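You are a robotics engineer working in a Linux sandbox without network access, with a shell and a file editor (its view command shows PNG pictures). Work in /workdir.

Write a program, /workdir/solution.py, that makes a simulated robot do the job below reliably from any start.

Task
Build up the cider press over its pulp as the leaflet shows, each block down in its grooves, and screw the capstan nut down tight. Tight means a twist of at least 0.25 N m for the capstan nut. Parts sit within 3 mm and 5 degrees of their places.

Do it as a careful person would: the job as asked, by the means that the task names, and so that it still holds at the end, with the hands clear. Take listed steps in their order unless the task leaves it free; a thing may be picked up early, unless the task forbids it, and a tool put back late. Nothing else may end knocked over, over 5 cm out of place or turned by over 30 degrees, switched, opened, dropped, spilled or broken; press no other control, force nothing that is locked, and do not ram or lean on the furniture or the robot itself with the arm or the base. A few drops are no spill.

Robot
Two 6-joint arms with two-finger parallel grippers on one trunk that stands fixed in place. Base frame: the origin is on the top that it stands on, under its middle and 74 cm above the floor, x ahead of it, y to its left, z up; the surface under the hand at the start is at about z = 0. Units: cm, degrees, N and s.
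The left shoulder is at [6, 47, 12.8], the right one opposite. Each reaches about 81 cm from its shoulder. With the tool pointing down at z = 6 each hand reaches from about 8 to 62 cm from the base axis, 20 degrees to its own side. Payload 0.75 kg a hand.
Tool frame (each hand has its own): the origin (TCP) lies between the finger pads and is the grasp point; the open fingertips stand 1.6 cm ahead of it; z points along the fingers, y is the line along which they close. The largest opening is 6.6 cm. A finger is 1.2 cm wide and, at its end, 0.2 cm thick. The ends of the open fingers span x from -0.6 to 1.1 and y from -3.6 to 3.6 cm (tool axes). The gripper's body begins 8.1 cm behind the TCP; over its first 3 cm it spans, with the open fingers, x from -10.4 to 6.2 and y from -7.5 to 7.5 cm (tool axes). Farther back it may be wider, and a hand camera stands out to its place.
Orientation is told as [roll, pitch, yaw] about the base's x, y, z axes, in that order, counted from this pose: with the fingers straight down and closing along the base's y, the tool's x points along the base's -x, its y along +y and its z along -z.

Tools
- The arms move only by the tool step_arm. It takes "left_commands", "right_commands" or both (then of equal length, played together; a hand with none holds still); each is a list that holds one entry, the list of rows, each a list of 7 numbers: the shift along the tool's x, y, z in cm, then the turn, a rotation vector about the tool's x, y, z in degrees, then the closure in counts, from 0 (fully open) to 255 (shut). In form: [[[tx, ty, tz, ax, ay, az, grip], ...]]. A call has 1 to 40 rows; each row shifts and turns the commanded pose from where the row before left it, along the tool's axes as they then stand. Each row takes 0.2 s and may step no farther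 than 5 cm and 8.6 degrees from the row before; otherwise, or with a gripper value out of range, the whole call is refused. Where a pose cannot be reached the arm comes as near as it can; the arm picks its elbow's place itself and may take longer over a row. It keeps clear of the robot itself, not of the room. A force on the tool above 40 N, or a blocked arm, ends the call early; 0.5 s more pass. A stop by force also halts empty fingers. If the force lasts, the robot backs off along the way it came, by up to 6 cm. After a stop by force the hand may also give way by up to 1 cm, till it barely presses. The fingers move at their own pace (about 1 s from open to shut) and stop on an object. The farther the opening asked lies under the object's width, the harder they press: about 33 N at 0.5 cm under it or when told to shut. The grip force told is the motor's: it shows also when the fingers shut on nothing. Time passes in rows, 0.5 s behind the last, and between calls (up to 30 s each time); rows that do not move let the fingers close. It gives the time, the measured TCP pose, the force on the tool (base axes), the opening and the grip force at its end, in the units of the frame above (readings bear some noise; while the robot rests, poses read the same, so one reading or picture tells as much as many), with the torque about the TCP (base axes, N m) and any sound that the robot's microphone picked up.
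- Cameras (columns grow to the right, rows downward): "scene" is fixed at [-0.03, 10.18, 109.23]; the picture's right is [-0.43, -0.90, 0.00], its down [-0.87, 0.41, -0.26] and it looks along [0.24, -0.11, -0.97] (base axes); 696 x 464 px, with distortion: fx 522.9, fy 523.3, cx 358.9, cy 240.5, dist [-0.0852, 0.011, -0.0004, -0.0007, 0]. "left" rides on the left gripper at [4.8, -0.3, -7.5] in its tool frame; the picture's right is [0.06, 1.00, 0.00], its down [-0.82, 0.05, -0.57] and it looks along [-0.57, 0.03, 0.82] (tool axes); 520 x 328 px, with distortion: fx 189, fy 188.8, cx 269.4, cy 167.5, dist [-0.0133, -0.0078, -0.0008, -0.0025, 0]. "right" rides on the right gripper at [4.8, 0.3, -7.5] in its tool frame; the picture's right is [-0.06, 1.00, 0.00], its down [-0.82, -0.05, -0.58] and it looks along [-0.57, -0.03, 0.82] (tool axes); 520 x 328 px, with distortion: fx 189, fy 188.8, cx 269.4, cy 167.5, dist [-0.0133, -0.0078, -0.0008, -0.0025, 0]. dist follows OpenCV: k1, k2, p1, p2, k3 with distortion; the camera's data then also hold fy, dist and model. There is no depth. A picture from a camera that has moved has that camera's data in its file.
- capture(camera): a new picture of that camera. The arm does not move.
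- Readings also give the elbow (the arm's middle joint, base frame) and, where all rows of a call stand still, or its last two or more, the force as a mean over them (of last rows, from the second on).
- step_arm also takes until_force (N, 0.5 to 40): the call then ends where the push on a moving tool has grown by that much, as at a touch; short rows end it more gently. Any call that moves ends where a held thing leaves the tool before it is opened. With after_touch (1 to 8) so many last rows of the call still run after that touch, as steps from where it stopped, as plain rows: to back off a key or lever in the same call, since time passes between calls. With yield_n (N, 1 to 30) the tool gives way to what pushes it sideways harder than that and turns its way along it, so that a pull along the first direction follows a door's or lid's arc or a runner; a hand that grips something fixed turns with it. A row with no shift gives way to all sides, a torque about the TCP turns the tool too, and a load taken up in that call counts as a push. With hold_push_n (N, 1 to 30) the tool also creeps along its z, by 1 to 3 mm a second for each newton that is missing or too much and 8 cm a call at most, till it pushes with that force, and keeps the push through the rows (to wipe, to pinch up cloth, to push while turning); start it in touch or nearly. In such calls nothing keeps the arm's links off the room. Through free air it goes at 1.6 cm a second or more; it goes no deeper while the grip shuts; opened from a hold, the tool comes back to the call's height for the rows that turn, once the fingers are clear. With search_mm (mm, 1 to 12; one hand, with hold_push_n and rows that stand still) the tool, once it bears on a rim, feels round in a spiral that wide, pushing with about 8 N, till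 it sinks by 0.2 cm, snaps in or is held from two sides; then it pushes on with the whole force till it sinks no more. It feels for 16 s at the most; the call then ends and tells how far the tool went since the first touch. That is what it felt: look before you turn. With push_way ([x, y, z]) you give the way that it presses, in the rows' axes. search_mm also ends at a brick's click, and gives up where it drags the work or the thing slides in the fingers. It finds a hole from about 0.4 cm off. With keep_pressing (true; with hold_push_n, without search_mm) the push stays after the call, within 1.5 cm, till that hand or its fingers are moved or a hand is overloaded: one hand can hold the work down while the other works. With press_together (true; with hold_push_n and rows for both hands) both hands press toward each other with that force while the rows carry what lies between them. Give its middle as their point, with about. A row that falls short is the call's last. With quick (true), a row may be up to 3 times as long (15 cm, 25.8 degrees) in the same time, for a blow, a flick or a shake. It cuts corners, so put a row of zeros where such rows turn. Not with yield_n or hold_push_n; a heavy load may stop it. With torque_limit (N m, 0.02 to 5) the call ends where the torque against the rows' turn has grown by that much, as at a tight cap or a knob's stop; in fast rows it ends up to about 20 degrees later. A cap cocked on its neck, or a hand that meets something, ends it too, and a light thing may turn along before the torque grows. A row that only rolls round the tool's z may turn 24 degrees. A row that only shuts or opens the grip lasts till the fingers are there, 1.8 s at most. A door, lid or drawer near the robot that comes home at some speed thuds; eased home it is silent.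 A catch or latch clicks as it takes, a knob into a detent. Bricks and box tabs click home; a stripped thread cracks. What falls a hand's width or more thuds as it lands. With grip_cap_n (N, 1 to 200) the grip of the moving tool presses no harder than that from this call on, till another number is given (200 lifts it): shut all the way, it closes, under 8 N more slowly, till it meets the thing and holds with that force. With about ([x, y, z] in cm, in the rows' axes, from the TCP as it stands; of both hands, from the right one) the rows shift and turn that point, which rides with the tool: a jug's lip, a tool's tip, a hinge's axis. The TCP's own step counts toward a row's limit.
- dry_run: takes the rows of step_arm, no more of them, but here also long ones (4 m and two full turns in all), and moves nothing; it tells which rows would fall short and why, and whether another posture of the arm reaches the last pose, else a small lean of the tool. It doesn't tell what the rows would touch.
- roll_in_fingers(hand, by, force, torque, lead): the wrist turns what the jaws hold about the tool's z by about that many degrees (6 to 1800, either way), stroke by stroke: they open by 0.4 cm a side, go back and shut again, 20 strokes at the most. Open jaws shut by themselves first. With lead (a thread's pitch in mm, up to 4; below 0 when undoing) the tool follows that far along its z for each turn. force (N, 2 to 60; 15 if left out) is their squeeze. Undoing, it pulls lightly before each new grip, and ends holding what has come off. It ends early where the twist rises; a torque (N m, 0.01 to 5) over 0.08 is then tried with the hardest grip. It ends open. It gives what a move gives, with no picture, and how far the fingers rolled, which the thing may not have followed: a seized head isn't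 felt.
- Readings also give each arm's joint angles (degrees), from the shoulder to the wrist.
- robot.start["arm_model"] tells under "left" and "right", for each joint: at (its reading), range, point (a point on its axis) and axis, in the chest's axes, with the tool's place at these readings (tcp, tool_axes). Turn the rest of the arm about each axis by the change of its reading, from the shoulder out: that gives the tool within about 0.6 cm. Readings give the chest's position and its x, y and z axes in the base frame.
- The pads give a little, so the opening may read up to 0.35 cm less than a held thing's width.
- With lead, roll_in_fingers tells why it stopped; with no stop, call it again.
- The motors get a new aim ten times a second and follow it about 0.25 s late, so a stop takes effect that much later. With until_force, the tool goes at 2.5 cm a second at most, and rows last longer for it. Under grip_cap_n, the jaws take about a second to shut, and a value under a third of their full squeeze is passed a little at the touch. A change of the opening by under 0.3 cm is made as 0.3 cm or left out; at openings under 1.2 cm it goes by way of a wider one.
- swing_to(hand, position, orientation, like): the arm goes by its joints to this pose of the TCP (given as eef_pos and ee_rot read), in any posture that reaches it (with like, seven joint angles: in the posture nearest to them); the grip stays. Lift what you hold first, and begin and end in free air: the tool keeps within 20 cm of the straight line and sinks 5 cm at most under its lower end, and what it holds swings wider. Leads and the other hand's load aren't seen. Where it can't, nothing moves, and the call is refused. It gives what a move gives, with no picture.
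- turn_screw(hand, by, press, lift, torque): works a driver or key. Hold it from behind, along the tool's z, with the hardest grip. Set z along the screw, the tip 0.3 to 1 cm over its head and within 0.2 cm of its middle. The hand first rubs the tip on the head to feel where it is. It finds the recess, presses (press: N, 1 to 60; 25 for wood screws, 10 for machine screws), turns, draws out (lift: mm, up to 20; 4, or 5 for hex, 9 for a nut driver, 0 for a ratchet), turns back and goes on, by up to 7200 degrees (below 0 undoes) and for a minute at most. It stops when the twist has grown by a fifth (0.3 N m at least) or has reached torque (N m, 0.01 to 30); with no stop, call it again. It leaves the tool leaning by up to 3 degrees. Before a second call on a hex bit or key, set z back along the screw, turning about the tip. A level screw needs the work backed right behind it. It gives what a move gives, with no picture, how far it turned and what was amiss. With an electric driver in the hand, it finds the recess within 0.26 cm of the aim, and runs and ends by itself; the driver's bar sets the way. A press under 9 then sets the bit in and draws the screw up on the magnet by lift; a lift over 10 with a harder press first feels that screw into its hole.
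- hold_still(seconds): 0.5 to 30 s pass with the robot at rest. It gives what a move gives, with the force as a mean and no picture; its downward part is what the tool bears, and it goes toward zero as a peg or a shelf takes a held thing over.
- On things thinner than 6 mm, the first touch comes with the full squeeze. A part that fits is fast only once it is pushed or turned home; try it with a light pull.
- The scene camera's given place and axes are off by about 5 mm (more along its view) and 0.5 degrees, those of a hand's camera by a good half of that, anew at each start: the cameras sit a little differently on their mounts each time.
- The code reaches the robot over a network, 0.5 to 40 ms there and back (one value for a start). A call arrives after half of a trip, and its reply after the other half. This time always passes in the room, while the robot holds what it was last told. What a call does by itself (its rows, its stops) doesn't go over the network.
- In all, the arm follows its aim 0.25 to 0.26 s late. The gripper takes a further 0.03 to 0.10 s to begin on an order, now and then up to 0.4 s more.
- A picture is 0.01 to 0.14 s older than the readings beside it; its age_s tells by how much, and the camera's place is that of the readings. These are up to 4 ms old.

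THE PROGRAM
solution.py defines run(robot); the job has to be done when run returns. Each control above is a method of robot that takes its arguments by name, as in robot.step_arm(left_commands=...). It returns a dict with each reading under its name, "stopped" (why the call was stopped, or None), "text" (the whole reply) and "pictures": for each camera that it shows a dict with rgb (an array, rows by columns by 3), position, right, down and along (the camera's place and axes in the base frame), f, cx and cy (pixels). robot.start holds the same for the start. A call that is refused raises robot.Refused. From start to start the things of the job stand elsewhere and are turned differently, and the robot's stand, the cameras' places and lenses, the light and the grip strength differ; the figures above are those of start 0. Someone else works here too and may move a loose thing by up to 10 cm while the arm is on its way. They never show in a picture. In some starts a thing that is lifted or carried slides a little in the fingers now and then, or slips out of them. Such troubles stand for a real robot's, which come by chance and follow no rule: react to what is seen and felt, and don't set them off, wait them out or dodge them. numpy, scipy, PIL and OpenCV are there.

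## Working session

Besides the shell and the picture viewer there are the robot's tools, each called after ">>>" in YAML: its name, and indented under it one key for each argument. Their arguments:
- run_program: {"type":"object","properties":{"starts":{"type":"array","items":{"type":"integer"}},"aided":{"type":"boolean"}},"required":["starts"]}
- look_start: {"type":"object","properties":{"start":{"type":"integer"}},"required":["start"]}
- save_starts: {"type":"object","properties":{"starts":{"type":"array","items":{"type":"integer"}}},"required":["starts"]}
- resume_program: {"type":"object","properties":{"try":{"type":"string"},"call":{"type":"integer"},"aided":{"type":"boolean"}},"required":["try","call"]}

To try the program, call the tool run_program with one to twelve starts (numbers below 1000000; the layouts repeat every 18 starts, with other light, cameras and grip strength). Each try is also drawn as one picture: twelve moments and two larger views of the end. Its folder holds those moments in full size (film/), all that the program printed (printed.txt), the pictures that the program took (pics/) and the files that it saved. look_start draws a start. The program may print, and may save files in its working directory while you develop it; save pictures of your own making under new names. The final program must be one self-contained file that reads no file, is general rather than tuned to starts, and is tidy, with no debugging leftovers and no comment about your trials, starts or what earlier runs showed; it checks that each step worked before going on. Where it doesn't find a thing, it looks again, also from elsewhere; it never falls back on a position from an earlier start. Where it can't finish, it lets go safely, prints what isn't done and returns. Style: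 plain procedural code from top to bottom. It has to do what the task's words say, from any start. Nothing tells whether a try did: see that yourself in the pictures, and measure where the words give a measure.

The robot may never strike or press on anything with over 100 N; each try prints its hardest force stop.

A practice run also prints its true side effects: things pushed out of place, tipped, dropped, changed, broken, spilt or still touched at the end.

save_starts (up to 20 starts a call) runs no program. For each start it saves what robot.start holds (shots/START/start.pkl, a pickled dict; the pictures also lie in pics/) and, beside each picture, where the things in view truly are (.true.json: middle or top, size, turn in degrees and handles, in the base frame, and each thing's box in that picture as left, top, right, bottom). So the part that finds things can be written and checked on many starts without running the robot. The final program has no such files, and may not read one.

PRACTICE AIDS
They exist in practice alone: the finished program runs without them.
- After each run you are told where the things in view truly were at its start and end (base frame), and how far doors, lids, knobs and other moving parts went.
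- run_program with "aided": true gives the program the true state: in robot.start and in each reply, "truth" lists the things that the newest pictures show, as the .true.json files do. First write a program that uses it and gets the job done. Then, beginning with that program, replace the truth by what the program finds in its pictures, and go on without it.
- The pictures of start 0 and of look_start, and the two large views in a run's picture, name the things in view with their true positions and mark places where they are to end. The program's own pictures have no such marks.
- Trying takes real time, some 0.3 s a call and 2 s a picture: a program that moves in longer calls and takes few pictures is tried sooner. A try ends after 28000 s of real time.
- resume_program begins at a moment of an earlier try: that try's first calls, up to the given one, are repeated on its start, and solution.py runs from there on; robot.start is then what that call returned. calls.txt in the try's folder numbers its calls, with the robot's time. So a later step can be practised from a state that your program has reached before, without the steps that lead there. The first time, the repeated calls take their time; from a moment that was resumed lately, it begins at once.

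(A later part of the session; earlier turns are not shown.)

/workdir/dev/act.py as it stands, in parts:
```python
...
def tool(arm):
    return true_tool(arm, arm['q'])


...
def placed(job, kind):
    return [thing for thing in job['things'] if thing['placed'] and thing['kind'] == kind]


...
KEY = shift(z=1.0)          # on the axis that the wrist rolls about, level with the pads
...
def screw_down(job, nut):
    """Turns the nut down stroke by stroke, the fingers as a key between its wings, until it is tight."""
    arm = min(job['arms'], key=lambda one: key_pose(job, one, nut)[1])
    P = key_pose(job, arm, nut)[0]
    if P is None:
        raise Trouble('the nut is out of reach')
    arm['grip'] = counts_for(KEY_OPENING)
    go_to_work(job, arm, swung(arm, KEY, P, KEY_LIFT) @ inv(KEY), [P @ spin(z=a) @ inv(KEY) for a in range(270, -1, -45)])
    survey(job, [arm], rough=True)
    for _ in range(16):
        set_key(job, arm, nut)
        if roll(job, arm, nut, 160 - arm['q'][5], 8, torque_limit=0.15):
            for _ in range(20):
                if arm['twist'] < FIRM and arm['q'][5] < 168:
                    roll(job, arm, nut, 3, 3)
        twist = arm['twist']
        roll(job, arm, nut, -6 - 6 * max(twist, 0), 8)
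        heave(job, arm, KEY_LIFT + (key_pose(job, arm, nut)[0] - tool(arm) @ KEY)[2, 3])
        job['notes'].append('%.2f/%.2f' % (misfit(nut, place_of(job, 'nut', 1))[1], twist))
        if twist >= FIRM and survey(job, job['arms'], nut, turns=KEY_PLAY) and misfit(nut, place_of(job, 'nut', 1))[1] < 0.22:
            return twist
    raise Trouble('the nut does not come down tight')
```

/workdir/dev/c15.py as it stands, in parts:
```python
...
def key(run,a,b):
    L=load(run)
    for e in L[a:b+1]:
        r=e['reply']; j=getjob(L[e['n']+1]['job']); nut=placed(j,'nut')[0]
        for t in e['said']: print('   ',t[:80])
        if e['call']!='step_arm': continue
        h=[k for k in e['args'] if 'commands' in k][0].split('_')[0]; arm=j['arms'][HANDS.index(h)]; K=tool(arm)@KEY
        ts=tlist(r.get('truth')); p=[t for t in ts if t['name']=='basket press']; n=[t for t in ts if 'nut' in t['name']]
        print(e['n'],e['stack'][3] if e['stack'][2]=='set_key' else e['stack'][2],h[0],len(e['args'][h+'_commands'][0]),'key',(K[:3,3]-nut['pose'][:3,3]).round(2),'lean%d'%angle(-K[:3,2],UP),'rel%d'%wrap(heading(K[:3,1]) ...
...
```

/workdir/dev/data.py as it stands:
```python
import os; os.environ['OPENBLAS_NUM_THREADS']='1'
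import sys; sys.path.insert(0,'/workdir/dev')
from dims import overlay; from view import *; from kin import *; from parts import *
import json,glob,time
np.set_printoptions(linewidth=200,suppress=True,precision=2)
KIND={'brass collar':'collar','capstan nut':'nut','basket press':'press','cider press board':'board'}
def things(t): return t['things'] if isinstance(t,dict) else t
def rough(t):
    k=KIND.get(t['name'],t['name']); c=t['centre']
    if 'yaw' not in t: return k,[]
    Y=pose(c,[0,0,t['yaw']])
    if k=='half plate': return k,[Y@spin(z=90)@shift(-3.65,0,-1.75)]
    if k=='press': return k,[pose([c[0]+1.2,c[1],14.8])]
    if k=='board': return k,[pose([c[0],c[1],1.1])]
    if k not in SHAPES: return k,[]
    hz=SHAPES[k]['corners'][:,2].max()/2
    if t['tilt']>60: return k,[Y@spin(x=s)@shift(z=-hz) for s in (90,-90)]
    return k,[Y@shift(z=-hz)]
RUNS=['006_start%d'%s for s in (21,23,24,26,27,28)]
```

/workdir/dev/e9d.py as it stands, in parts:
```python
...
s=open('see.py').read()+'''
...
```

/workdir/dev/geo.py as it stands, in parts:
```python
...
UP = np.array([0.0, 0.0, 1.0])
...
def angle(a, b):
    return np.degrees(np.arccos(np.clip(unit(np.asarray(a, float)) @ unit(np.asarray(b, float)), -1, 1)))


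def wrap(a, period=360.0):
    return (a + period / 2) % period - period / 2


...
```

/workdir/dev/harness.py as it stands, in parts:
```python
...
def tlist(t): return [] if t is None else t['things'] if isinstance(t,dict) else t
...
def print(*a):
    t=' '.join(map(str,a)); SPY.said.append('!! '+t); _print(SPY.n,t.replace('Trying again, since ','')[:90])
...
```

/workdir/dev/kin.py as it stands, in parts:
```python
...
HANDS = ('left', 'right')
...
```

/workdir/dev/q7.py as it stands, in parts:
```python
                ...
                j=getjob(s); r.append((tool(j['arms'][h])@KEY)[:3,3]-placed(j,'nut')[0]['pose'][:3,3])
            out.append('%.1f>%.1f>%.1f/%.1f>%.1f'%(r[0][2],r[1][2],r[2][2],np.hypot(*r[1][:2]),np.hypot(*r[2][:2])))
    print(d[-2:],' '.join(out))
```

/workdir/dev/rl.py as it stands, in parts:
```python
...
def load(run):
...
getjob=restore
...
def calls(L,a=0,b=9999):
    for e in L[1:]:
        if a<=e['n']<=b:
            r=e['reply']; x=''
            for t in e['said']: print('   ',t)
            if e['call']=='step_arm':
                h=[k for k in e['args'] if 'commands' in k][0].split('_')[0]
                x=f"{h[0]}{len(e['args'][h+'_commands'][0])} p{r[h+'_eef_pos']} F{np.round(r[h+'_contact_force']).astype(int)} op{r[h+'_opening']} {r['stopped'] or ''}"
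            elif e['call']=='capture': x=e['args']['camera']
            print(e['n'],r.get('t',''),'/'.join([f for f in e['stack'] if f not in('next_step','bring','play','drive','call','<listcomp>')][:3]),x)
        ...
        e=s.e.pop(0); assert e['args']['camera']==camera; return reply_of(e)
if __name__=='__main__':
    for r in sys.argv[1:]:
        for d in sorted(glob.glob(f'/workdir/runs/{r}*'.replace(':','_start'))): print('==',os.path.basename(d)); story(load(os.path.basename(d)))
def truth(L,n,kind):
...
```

```bash
cd /workdir/dev; export OPENBLAS_NUM_THREADS=1; cat > c16.py <<'EOF'
from rl import *
def state(L,n):
    e=L[n]; r=e['reply']; j=getjob(L[n+1]['job']); nut=placed(j,'nut')[0]; h=[k for k in e['args'] if 'commands' in k][0].split('_')[0]; arm=j['arms'][HANDS.index(h)]; K=tool(arm)@KEY
    ts=tlist(r.get('truth')); p=next((t for t in ts if t['name']=='basket press'),None); nt=next((t for t in ts if 'nut' in t['name']),None)
    d=K[:3,3]-np.r_[j['press']['pose'][:2,3],nut['pose'][2,3]]
    return dict(h=h[0],d=d,loc=K[:3,:3].T@(d*(1,1,0)),tw=arm['twist'],op=r[h+'_opening'],tilt=p and p.get('tilt'),pyaw=p and p['yaw'],pc=p and p['centre'],nyaw=nt and nt['yaw'],q5=arm['q'][5],lean=angle(-K[:3,2],UP))
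if __name__=='__main__':
  for d in sorted(sum((glob.glob(f'/workdir/runs/{r}*') for r in sys.argv[1:]),[])):
    L=load(os.path.basename(d)); out=[]; ends=[]
    for e in L[1:-1]:
        if e['call']=='step_arm' and 'torque_limit' in e['args']:
            n=e['n']; a,b=state(L,n-1),state(L,n); m=n
            while 'roll' in L[m+2]['stack']: m+=1
            ends.append('%.1f>%.1f'%(np.hypot(*a['d'][:2]),np.hypot(*b['d'][:2])))
            if m>n:
                S=[state(L,k) for k in range(n,m+1)]; c=S[-1]
                out.append('   tight %d steps loc %s>%s z%.1f tw%.2f>%.2f op%.2f tilt%d nut%d pyaw%d'%(m-n,b['loc'][:2].round(1),c['loc'][:2].round(1),b['d'][2],b['tw'],c['tw'],max(s['op'] for s in S),max(s['tilt'] or 0 for s in S),wrap((c['nyaw'] or 0)-(b['nyaw'] or 0)),(c['pyaw'] or 0)-(b['pyaw'] or 0)))
    if ends: print(d[-6:],a['h'],'lean%d'%a['lean'],*ends); print('\n'.join(out))
EOF
python3 c16.py 023 026
```

```text
tart56 l lean12 0.2>0.1 0.1>0.1 0.1>0.2 0.2>0.2 0.3>0.3 0.1>0.1 0.1>0.1 0.3>0.4 0.0>0.2 0.3>0.4 0.2>0.2
   tight 1 steps loc [0.  0.1]>[0.1 0. ] z2.4 tw0.05>0.07 op4.20 tilt0 nut-6 pyaw0
   tight 20 steps loc [ 0.3 -0.3]>[1.2 0.5] z2.5 tw-0.01>0.27 op4.35 tilt1 nut-24 pyaw-1
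   tight 4 steps loc [ 0.2 -0.1]>[ 0.2 -0.1] z2.0 tw0.01>0.75 op4.35 tilt0 nut-1 pyaw0
tart57 l lean11 0.1>0.3 0.3>0.2 0.1>0.2 0.1>0.2 0.1>0.2 0.1>0.2 0.1>0.2 0.2>0.2 0.1>0.3
   tight 1 steps loc [-0.1  0.3]>[-0.1  0.2] z1.9 tw0.04>0.04 op4.19 tilt0 nut-6 pyaw0
   tight 8 steps loc [-0.3 -0. ]>[-0.2 -0. ] z1.8 tw-0.00>0.62 op4.28 tilt0 nut-14 pyaw0
tart59 l lean10 0.2>0.2 0.1>0.2 0.3>0.4 0.1>0.1 0.1>0.2 0.3>0.3 0.1>0.2 0.1>0.0 0.1>0.2
   tight 7 steps loc [ 0.1 -0.2]>[ 0.  -0.2] z2.1 tw0.02>0.69 op4.29 tilt0 nut-12 pyaw0
tart63 l lean11 0.0>0.2 0.1>0.3 0.1>0.4 0.2>0.3 0.1>0.3 0.1>0.3 0.1>0.1 0.2>0.5
   tight 8 steps loc [-0.5  0.2]>[-0.4  0.2] z2.1 tw-0.02>0.69 op4.33 tilt0 nut-16 pyaw0
tart64 r lean2 0.1>0.3 0.1>0.2 0.1>0.3 0.1>0.3 0.2>0.2 0.1>0.2 0.2>0.1 0.2>0.0 0.1>0.2
   tight 9 steps loc [-0.2 -0. ]>[-0.2  0. ] z1.9 tw-0.01>0.70 op4.32 tilt0 nut-20 pyaw0
tart65 l lean12 0.1>0.3 0.3>0.2 0.1>0.0 0.1>0.2 0.1>0.1 0.2>0.3 0.2>0.3 0.1>0.2 0.1>0.5
   tight 1 steps loc [-0.1  0.3]>[-0.1  0.2] z2.0 tw0.07>0.05 op4.20 tilt0 nut-7 pyaw0
   tight 8 steps loc [-0.4  0.2]>[-0.5  0.3] z2.4 tw0.03>0.73 op4.34 tilt0 nut-17 pyaw0
tart66 l lean14 0.0>0.1 0.1>0.3 0.1>0.1 0.1>0.4 0.2>0.3 0.1>0.1 0.1>0.2 0.2>0.1 0.2>1.7 0.2>0.3
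   tight 20 steps loc [ 1.5 -0.7]>[ 0.8 -2.8] z2.5 tw0.04>0.35 op4.29 tilt3 nut-1 pyaw-1
   tight 5 steps loc [ 0.3 -0.1]>[ 0.3 -0.2] z2.2 tw0.00>0.64 op4.26 tilt0 nut-6 pyaw0
tart68 l lean10 0.1>0.2 0.2>0.2 0.2>0.3 0.1>0.2 0.1>0.2 0.2>0.1 0.2>0.2 0.2>0.1 0.2>0.5
   tight 1 steps loc [-0.2  0. ]>[-0.2  0. ] z1.7 tw0.02>0.04 op4.20 tilt0 nut-8 pyaw0
   tight 9 steps loc [-0.4  0.3]>[-0.4  0.3] z1.6 tw0.02>0.62 op4.31 tilt0 nut-19 pyaw0
tart69 l lean11 0.2>0.1 0.1>0.1 0.1>0.1 0.2>0.2 0.2>0.2 0.2>0.3 0.1>0.1 0.2>0.3 0.1>0.4
   tight 1 steps loc [-0.   0.1]>[0.1 0. ] z2.3 tw0.07>0.06 op4.19 tilt0 nut-7 pyaw0
   tight 7 steps loc [-0.3  0.1]>[-0.3  0. ] z1.8 tw0.04>0.62 op4.27 tilt0 nut-14 pyaw0
tart70 l lean5 0.2>0.1 0.2>0.2 0.2>0.0 0.1>0.1 0.2>0.1 0.4>0.4 0.2>0.3 0.3>0.6 0.0>0.1
   tight 17 steps loc [-0.5  0.4]>[-0.5  0.8] z2.6 tw-0.03>0.51 op4.42 tilt2 nut-30 pyaw-1
   tight 4 steps loc [-0.1  0. ]>[-0.1  0. ] z2.0 tw-0.01>0.63 op4.11 tilt0 nut-1 pyaw0
art100 r lean5 0.1>0.3 0.1>0.1 0.2>0.3 0.2>0.4 0.4>0.4 0.2>0.2 0.6>1.3 0.3>0.1 0.4>0.8
   tight 20 steps loc [ 1.1 -0.7]>[-0.3 -0.2] z1.4 tw0.12>0.04 op4.23 tilt4 nut-95 pyaw-2
   tight 20 steps loc [-0.7  0.4]>[-0.2 -1. ] z1.2 tw0.03>0.23 op4.40 tilt2 nut-32 pyaw-14
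art103 l lean11 0.1>0.2 0.2>0.1 0.3>0.4 0.2>0.1 0.2>0.2 0.1>0.2 0.3>0.3 0.4>0.3 0.2>0.2
   tight 1 steps loc [-0.   0.2]>[-0.   0.1] z1.2 tw0.02>0.02 op4.19 tilt0 nut-6 pyaw0
   tight 8 steps loc [-0.1 -0.2]>[-0.2 -0.2] z1.4 tw-0.05>0.61 op4.36 tilt0 nut-17 pyaw0
art106 l lean4 0.2>0.2 0.1>0.2 0.4>0.4 0.3>0.3 0.3>0.3 0.1>0.2 0.2>0.3 0.0>0.2 0.1>0.2
   tight 6 steps loc [-0.1 -0.2]>[-0.1 -0.2] z1.7 tw-0.03>0.60 op4.26 tilt0 nut-12 pyaw0
art107 l lean12 0.1>0.2 0.2>0.1 0.2>0.4 0.2>0.1 0.2>0.4 0.1>0.2 0.2>0.3 0.1>0.2 0.1>0.4
   tight 1 steps loc [-0.   0.2]>[0.  0.1] z0.7 tw0.06>0.04 op4.21 tilt0 nut-9 pyaw0
   tight 8 steps loc [-0.4  0.2]>[-0.4  0.3] z1.3 tw-0.01>0.62 op4.34 tilt0 nut-18 pyaw0
tart93 l lean11 0.0>0.2 0.1>0.3 0.1>0.3 0.1>0.4 0.1>0.2 0.2>0.2 0.1>0.2 0.1>0.3 0.1>0.1
   tight 6 steps loc [-0.1  0. ]>[-0.2  0.2] z1.5 tw0.01>0.65 op4.27 tilt0 nut-8 pyaw0
tart94 r lean13 0.1>0.3 0.2>0.3 0.2>0.3 0.1>0.3 0.3>0.3 0.1>0.3 0.2>0.3 0.1>0.2 0.0>0.3
   tight 7 steps loc [-0.3  0.1]>[-0.3  0.1] z1.7 tw0.05>0.61 op4.37 tilt0 nut-14 pyaw0
tart96 l lean12 0.1>0.2 0.2>0.1 0.4>0.5 0.5>0.7 0.1>0.2 0.1>0.3 0.1>0.1 0.1>0.5 0.1>0.2
   tight 7 steps loc [-0.5  0.3]>[-0.4  0.2] z1.2 tw-0.02>0.54 op4.22 tilt0 nut-15 pyaw0
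   tight 4 steps loc [-0.2 -0.1]>[-0.2 -0. ] z1.6 tw-0.03>0.72 op4.22 tilt0 nut-1 pyaw0
tart97 l lean11 0.1>0.2 0.2>0.3 0.2>0.4 0.2>0.4 0.1>0.3 0.2>0.4 0.2>0.3 0.1>0.4 0.2>0.2
   tight 7 steps loc [-0.2 -0. ]>[-0.2  0. ] z1.7 tw-0.03>0.66 op4.32 tilt0 nut-14 pyaw0
```

```bash
cd /workdir/dev; wc -l *.py | tail -80
```

```text
    46 e9e.py
    62 e9f.py
    18 e9g.py
    15 f1.py
   333 geo.py
    46 harness.py
   369 job.py
    57 kin.py
    10 l1.py
    17 l2.py
    12 l3.py
    27 mini.py
     5 mkstate.py
    14 o1.py
    13 o2.py
    10 o3.py
    11 o4.py
    59 parts.py
   281 plan.py
     9 q1.py
    13 q2.py
    10 q3.py
    13 q4.py
    18 q5.py
    24 q6.py
    10 q7.py
    16 q8.py
    39 refit.py
    78 rl.py
   198 see.py
     1 state.py
     7 sub.py
    28 t1.py
    12 t10.py
     8 t11.py
    10 t12.py
    30 t13.py
     9 t14.py
     3 t15.py
     6 t16.py
    12 t17.py
     8 t18.py
     7 t19.py
    27 t2.py
     4 t20.py
    25 t21.py
    52 t22.py
     7 t23.py
    16 t24.py
    19 t25.py
    28 t26.py
    11 t27.py
    10 t28.py
    10 t29.py
    24 t3.py
    17 t30.py
    15 t31.py
    29 t32.py
    10 t33.py
     8 t34.py
     4 t35.py
    32 t4.py
    18 t40.py
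    21 t41.py
    34 t42.py
     8 t5.py
    19 t6.py
    19 t7.py
    13 t8.py
    32 t9.py
    12 view.py
    19 x1.py
    29 x2.py
    20 x3.py
    14 x4.py
    22 x5.py
    25 x6.py
    32 x7.py
    19 x8.py
  4029 total
```

```bash
cd /workdir/dev; cat job.py
```

```text
from act import *

# ---------------------------------------------------------------- keeping track of the loose parts

UPPER_ARM = make_shape([box(-6, 7, -5, 5, -33, 5)], unseen=1)
TABLE = (30, 0, 2), (33, 55, 7)     # the middle and half the size of the space that is searched from overhead
STRAYING = 49                       # along the board from its middle: what lies farther off is none of the kit


def loose(job, kind=None):
    return [thing for thing in job['things'] if not thing['placed'] and kind in (None, thing['kind'])]


def wanted(job):
    """The kinds of parts that the press still lacks, in their order."""
    return [kind for kind in LEVEL if len(placed(job, kind)) < COUNT[kind]]


def hiding_places(job):
    """SPOTS, with those under the press raised onto what has been built on it."""
    top = apply(job['press']['pose'], (0, 0, LEVEL[wanted(job)[0]] + 1.5))
    return SPOTS + np.outer(np.hypot(*(SPOTS - top)[:, :2].T) < 8, (top - SPOTS[0]) * UP)


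def park(job, outward=18):
    for arm in job['arms']:
        travel(job, arm, parked(arm, outward))


def look_down(job):
    """A picture from the scene's camera."""
    view = make_view(job['robot'].capture(camera='scene')['pictures']['scene'])
    return dict(view, camera='scene', pose=job.get('overhead', view['pose']))


def find_press(job):
    """Finds the board, the press and the leaflet, with the arms first here and then there."""
    for outward, camera in ((18, None), (70, None), (-35, 0), (-35, 1)):
        park(job, outward)
        view = look_down(job) if camera is None else look(job, job['arms'][camera])
        stand = find_stand(view)
        if stand:
            job['board'], job['press'] = ({'kind': kind, 'pose': T, 'placed': True} for kind, T in zip(('board', 'press'), stand))
            job['fixtures'] = list(zip((SHAPES['board'], PRESS_HULL, LEAFLET), stand)) + job['fixtures']
            job['tint'] = board_tint(view, stand[0])
            if camera is None:
                job['overhead'] = view['pose']
            return take_stock(job, view, *TABLE)
    raise Trouble('the press is not to be seen')


def blinds(job, view):
    """What hides the table from a camera: (shape, pose in its frame, margin)."""
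    solids = job['fixtures'][1:-1] + [(SHAPES[thing['kind']], thing['pose']) for thing in job['things'] if thing['placed']]
    solids = [(shape, T, -0.3) for shape, T in solids]
    for arm in job['arms']:
        if arm['name'] == view['camera']:
            solids.append((gripper_shape(arm['opening'] + 0.2, False), tool(arm), 0.2))
        else:
            elbow = forearm_frame(arm, arm['q']) @ shift(z=-arm['fore']) @ spin(y=-arm['q'][2])
            solids += [(shape, T, 0.8) for shape, T in arm_solids(arm, arm['q'], arm['opening']) + [(UPPER_ARM, elbow)]]
    return [(shape, inv(view['pose']) @ T, margin) for shape, T, margin in solids]


def overlap(one, another):
    return np.mean(depth_in(SHAPES[one['kind']], apply(inv(one['pose']) @ another['pose'], SHAPES[another['kind']]['core'])) < 0.3)


def take_stock(job, view, centre, half):
    """Brings the list of loose parts up to date from a picture of the space round a centre; gives those that it shows."""
    board, kinds, spots = job['board']['pose'], wanted(job), hiding_places(job)
    screens, tint = blinds(job, view), board_tint(view, board, job['tint'])
    fresh, unseen = find_parts(view, kinds, board, np.array(centre), half, tint, screens), []
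    if (job['troubles'] or job['looks']) and kinds[0] in BLOCKS + ('nut',) and centre[2] < RIM:
        fresh += find_upended(view, kinds[0], board, centre, half, tint, screens)
    for thing in loose(job):
        clear = in_sight(view, apply(thing['pose'], SHAPES[thing['kind']]['core']), screens)[1].mean()
        if clear > 0.7 and (np.abs(middle(thing) - centre) < half).all():
            fresh.append(examine(view, thing['kind'], [thing['pose']], tint, screens))
            fresh[-1]['score'] += 0.05
        else:
            unseen.append(thing)
    kept = [thing for thing in job['things'] if thing['placed']]
    for thing in sorted(fresh + unseen, key=lambda one: -one['score'] - 0.05 * any(one is new for new in fresh)):
        if (thing['score'] > FOUND and abs(apply(inv(board), middle(thing))[1]) < STRAYING
                and sum(one['kind'] == thing['kind'] for one in kept) < COUNT[thing['kind']]
                and all(max(overlap(one, thing), overlap(thing, one)) < 0.25 for one in kept)):
            kept.append(thing)
    job['things'] = kept
    job['odds'] = job['odds'] * (1 - 0.75 * in_sight(view, spots, screens)[1] * (np.abs(spots - centre) < half).all(axis=1))
    for thing in loose(job, 'thrust bar') + loose(job, 'collar'):
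        foot = np.r_[middle(thing)[:2], ground_at(board, middle(thing))]
        job['stands'].setdefault(thing['kind'], pose(foot, (0, 0, heading(thing['pose'][:3, 0]))))
    return [thing for thing in kept if any(thing is new for new in fresh)]


def look_about(job, arm, centre, reach):
    """Takes stock with a hand's camera, whose pose is first mended by the edges of the board and the press."""
    view, things = look(job, arm), [job['board'], job['press']]
    slack, sightings = np.repeat([0.7, 1.5], 3), []
    for k, thing in enumerate(things):
        T, share, count, info = sighting(job, view, thing, stiffness(slack, inv(view['pose']) @ thing['pose']), 3)
        if share > 0.45 and count > (25, 150)[k]:
            sightings.append((0, k + 1, T, trusted(T, info)))
    view['pose'] = reconcile([view['pose']] + [thing['pose'] for thing in things], [slack] + [[0.1] * 6] * 2, sightings)[0]
    learn_drift(arm, view['pose'] @ inv(arm['mount']), False)
    return take_stock(job, view, centre, (reach, reach, 7))


def make_way(job, arm, work):
    """Sends the other hand off if it is near tool poses that this one needs."""
    partner = other(job, arm)
    solids = [solid for X in work for solid in arm_solids(arm, joints(arm, X), 6.6)]
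    if arm_room(partner, partner['q'], gripper_skin(6.6), solids) < 2.4:
        take_post(job, partner, work)


def look_over(job, spot):
    """Looks down at a spot with the hand on that side."""
    arm, obstacles = job['arms'][int(spot[1] < 0)], obstacles_for(job)
    bearing, arm['grip'] = heading(arm['shoulder'] - spot), 0
    poses = [eye_pose(arm, spot, bearing + around, height, away, 14) for away in (30, 36) for height in (75, 62, 50)
             for around in job['dice'].uniform(-60, 60, 4)]
    costs = [poses_cost(arm, [shift(z=-3) @ X], 6.6, obstacles) + 0.02 * k for k, X in enumerate(poses)]
    if min(costs) < np.inf:
        make_way(job, arm, [poses[np.argmin(costs)]])
        travel(job, arm, poses[np.argmin(costs)])
        look_about(job, arm, spot, 17)


def seek(job, kind):
    """Looks for a part with the hands, each time where it is likeliest to lie, and now and then from overhead."""
    spots = hiding_places(job)
    bare = distances(spots, job['fixtures']) > 0.2
    for _ in range(12):
        job['looks'] += 1
        if job['looks'] % 5 == 2:
            park(job, 18 if job['looks'] % 2 == 0 else 60)
            take_stock(job, look_down(job), *TABLE)
        else:
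            covers = np.array([round_about(spot, 6) * bare * (spots[:, 2] == spot[2]) for spot in spots[bare]])
            best = np.argmax(covers @ job['odds'])
            job['odds'] = job['odds'] * (1 - 0.6 * covers[best])
            look_over(job, spots[bare][best])
        if loose(job, kind):
            return
    raise Trouble(f'no {kind} is to be seen')


# ---------------------------------------------------------------- the job


def resting_goals(job, thing, turn):
    """Ways to bring a part, turned so and with any heading, just over a free patch of the board."""
    kind, board = thing['kind'], job['board']['pose']
    obstacles, body, poses = obstacles_for(job, thing)[1:], skin(SHAPES[kind]['solids'], 1.5), []
    for side in np.array([1, -1]) * np.sign(middle(thing)[1] + 1e-6):
        spots = apply(board, [(x, side * y, 0.4) for x in range(-9, 10, 3) for y in range(15, 34, 3)])
        roomiest = np.argsort(job['dice'].uniform(0, 1.5, len(spots)) - np.minimum(distances(spots, obstacles), 8))[:4]
        poses += [pose(spot, (0, 0, a)) @ stood(kind, turn) for spot in spots[roomiest] for a in range(0, 360, 30)]
    return [[shift(z=3) @ P, P] for P in poses if distances(apply(P, body), obstacles).min() > 1.0]


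def ways_on(job, thing):
    """The lists of goals for a part, the best first: its place in the press, a rest upright, on its side or as it lay."""
    yield goals_for(job, thing['kind'])
    for roll in (0, 90, -90) if thing['kind'] in BLOCKS else (0,):
        yield resting_goals(job, thing, spin(x=roll))
    yield resting_goals(job, thing, thing.get('lay', thing['pose']))


def choose_move(job, thing):
    """The hand and grasp for a part; the more went wrong with it, the more the grasp is left to chance."""
    kind, obstacles = thing['kind'], obstacles_for(job, thing)
    for licence in ((0.0, [0]), (0.5, [0]), (0.7, [-16, 16])):
        choices = [dict(grasp, cost=grasp['cost'] + job['dice'].uniform(0, min(job['troubles'], 3)))
                   for grasp in grasps(kind, thing['pose'], *licence)]
        for number, goals in enumerate(ways_on(job, thing)):
            move = (number == 2 and best_passing(job['arms'], thing, choices, goals_for(job, kind), obstacles, job['dice'])
                    or best_move(job['arms'], thing['pose'], choices, goals, obstacles))
            if move:
                return move
    forget(job, thing)
    raise Trouble(f"no hand can take the {kind} as it lies")


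def settle(job, arm, thing, fresh):
    """Levels a part that leans on nothing, and shifts the hand and all that it has just seen so that the part rests."""
    outline, board = SHAPES[thing['kind']]['points'], job['board']['pose']
    points, face = apply(thing['pose'], outline), thing['pose'][:3, :3] @ unit(np.round(thing['pose'][2, :3]))
    leans = distances(points, obstacles_for(job, thing)[1:]).min() < 0.5
    if not (leans or np.ptp(ground_at(board, points))) and angle(face, UP) < 22 and thing['kind'] != 'half plate':
        thing['pose'] = pose(middle(thing), np.degrees(np.cross(face, UP))) @ shift(*-middle(thing)) @ thing['pose']
        points = apply(thing['pose'], outline)
    rise = (ground_at(board, points, 0.7) - points[:, 2]).max()
    if np.linalg.norm((job['stands'].get(thing['kind'], STILL) - thing['pose'])[:2, 3]) < 5:
        rise = min(rise, rise + STAND, key=abs)
    if abs(rise) < 1.5:
        arm['drift'] = shift(z=rise) @ arm['drift']
        for one in fresh:
            one['pose'] = shift(z=rise) @ one['pose']


def approach(job, kind):
    """Brings a hand over a part of a kind, looking again and choosing anew until it lies as the grasp needs it."""
    for _ in range(6):
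        if not loose(job, kind):
            seek(job, kind)
        thing = max(loose(job, kind), key=lambda one: one['score'] + one.get('visited', 0))
        arm, grasp = choose_move(job, thing)
        X, arm['grip'] = thing['pose'] @ grasp['tool'], counts_for(grasp['opening'])
        make_way(job, arm, [backed_off(X, 7), X])
        travel(job, arm, backed_off(X, 7))
        fresh = look_about(job, arm, middle(thing), 14)
        seen = min((one for one in fresh if one['kind'] == kind), key=lambda one: gap(one['pose'], thing['pose'])[0], default=None)
        if seen is None:
            forget(job, thing)
            continue
        settle(job, arm, seen, fresh)
        alike = (seen['pose'] @ spin(z=a) for a in range(0, 360, SYMMETRY.get(kind, 180)))
        seen.update(pose=min(alike, key=lambda T: gap(T, thing['pose'])[1]), visited=1)
        moved, turned = gap(seen['pose'], thing['pose'])
        if moved < 2.5 and turned < 17 and taking_cost(arm, seen['pose'], grasp, obstacles_for(job, seen)) < np.inf:
            return arm, seen, grasp
    raise Trouble(f'the {kind} does not lie as it seemed')


def choose_goal(job, arm, ways):
    """The number of the first list of goals that the load can reach as it is held, and the easiest goal in it.

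    Where it can reach none, the goal is the place that it was taken from.
    """
    for number, goals in enumerate(ways):
        goal = best_goal(arm, inv(arm['hold']), arm['grasp']['width'], goals, obstacles_for(job, arm['load']))[1]
        if goal:
            return number, goal
    return np.inf, [shift(z=by) @ arm['load']['lay'] for by in (3.4, 0.4)]


def check_place(job, arm, thing):
    """Looks whether a part that was let go in the press is where it belongs, and books it as placed if so."""
    kind, both, outcomes = thing['kind'], [arm, other(job, arm)], []
    places = [place_of(job, kind, side) @ spin(z=a) for side in (1, -1) for a in range(0, 360, SYMMETRY.get(kind, 180))]
    P, views = min(places, key=lambda one: sum(gap(one, thing['pose']))), [look(job, one) for one in both]
    for guess in [thing['pose']] + [P] * (kind != 'nut'):
        thing['pose'] = guess
        outcomes.append((survey(job, both, thing, views=views), thing['pose']))
    share, thing['pose'] = max(outcomes, key=first)
    if not share:
        forget(job, thing)
        raise Trouble(f'the {kind} does not show in the press')
    T, (beside, over) = inv(job['press']['pose']) @ thing['pose'], misfit(thing, P)
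    job['notes'].append('-> %.2f/%.2f' % (beside, over))
    if kind == 'nut':
        thing['placed'] = beside < 0.4 and T[2, 3] < SPINDLE_TOP - 0.3
    else:
        thing['placed'] = beside < min(0.28, (0.18 if kind in BLOCKS else 0.24) + 0.04 * job['troubles']) and over < 0.3
        if thing['placed']:
            thing['pose'] = job['press']['pose'] @ pose((*T[:2, 3], LEVEL[kind]), (0, 0, heading(T[:3, 0])))
    if not thing['placed']:
        raise Trouble(f'the {kind} lies {beside:.1f} cm beside and {over:.1f} cm over its place')


def lift(job, arm, by):
    """Raises the load by so much, or off the spindle if it is on it."""
    over = inv(job['press']['pose']) @ arm['load']['pose']
    threaded = np.hypot(*over[:2, 3]) < 1 and COUNT[arm['load']['kind']] == 1
    draw_back(job, arm, shift(z=max(by, (SPINDLE_TOP + 1.5 - over[2, 3]) * threaded)) @ tool(arm))


def bring(job, kind):
    """Takes a part of a kind into the press, by way of the other hand if need be, or to where it can be taken better."""
    arm, thing, grasp = approach(job, kind)
    take(job, arm, thing, grasp)
    job['looks'], thing['lay'] = 0, thing['pose']
    lift(job, arm, 4)
    regard_load(job, arm)
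    number, goal = choose_goal(job, arm, ways_on(job, thing))
    meeting = number > 1 and best_meeting([arm, other(job, arm)], kind, inv(arm['hold']), grasp['width'],
                                          goals_for(job, kind), obstacles_for(job, thing), job['dice'])
    if meeting:
        make_way(job, arm, [meeting[1] @ inv(arm['hold'])])
        pass_over(job, arm, *meeting)
        arm = other(job, arm)
        number, goal = choose_goal(job, arm, ways_on(job, thing))
    if number == 0:
        insert(job, arm, goal)
        let_go(job, arm)
        check_place(job, arm, thing)
    else:
        make_way(job, arm, [P @ inv(arm['hold']) for P in goal])
        set_down(job, arm, goal)
        let_go(job, arm)


def get_clear(job, arm):
    """Frees a hand after trouble: a load is lifted clear and put on the board, empty fingers open and draw back."""
    thing = arm['load']
    if thing is None:
        if arm['grip'] == SHUT:
            set_grip(job, arm, max(arm['opening'] + 1.2, 3))
        if arm_room(arm, arm['q'], gripper_skin(arm['opening']), obstacles_for(job)) < 1:
            draw_back(job, arm, backed_off(tool(arm), 4.5))
        return
    lift(job, arm, 2)
    goal = choose_goal(job, arm, list(ways_on(job, thing))[1:])[1]
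    make_way(job, arm, [P @ inv(arm['hold']) for P in goal])
    set_down(job, arm, goal)
    let_go(job, arm)


def free_hands(job):
    for arm in sorted(job['arms'], key=lambda one: one['load'] is not None):
        get_clear(job, arm)


def next_step(job):
    """Does the next thing that the leaflet asks for."""
    if job['troubled']:
        free_hands(job)
    job['troubled'] = False
    if job['press'] is None:
        find_press(job)
        for arm in job['arms']:
            take_post(job, arm)
    if not wanted(job):
        job['twist'] = screw_down(job, placed(job, 'nut')[0])
        return
    kind = wanted(job)[0]
    before = len(placed(job, kind))
    bring(job, kind)
    job['troubles'] *= len(placed(job, kind)) == before


def new_job(robot):
    arms = [make_arm(robot.start, hand) for hand in HANDS]
    fixtures = [(MAST, STILL)] + [(ARM_BASE, shift(*arm['shoulder'][:2])) for arm in arms] + [(TRUNK, STILL)]
    job = {'robot': robot, 'arms': arms, 'dice': np.random.default_rng(0), 'fixtures': fixtures, 'press': None, 'things': [],
           'stands': {}, 'odds': round_about((30, 0, 0), 30), 'looks': 0, 'troubles': 0, 'troubled': False, 'twist': None, 'notes': []}
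    take_readings(job, robot.start)
    return job


def leave(job):
    """Empties both hands and swings them clear, after a last look at the press."""
    for _ in range(4):
        try:
            free_hands(job)
            return park(job)
        except (Trouble, job['robot'].Refused) as trouble:
            print(f'While leaving, {trouble}.')


def run(robot):
    job = new_job(robot)
    for _ in range(60):
        try:
            next_step(job)
        except (Trouble, robot.Refused) as trouble:
            print(f'Trying again, since {trouble}.')
            job['troubled'], job['troubles'] = True, job['troubles'] + 1
        if job['twist'] or job['troubles'] > 8:
            break
    leave(job)
    missing = [kind for kind in LEVEL for _ in range(COUNT[kind] - len(placed(job, kind)))]
    if job['twist']:
        print(f"The press is built up and the nut is tight ({job['twist']:.2f} N m).")
    else:
        print('Not done:', ', '.join([f'a {kind} is not in its place' for kind in missing] + ['the nut is not tight']) + '.')
```

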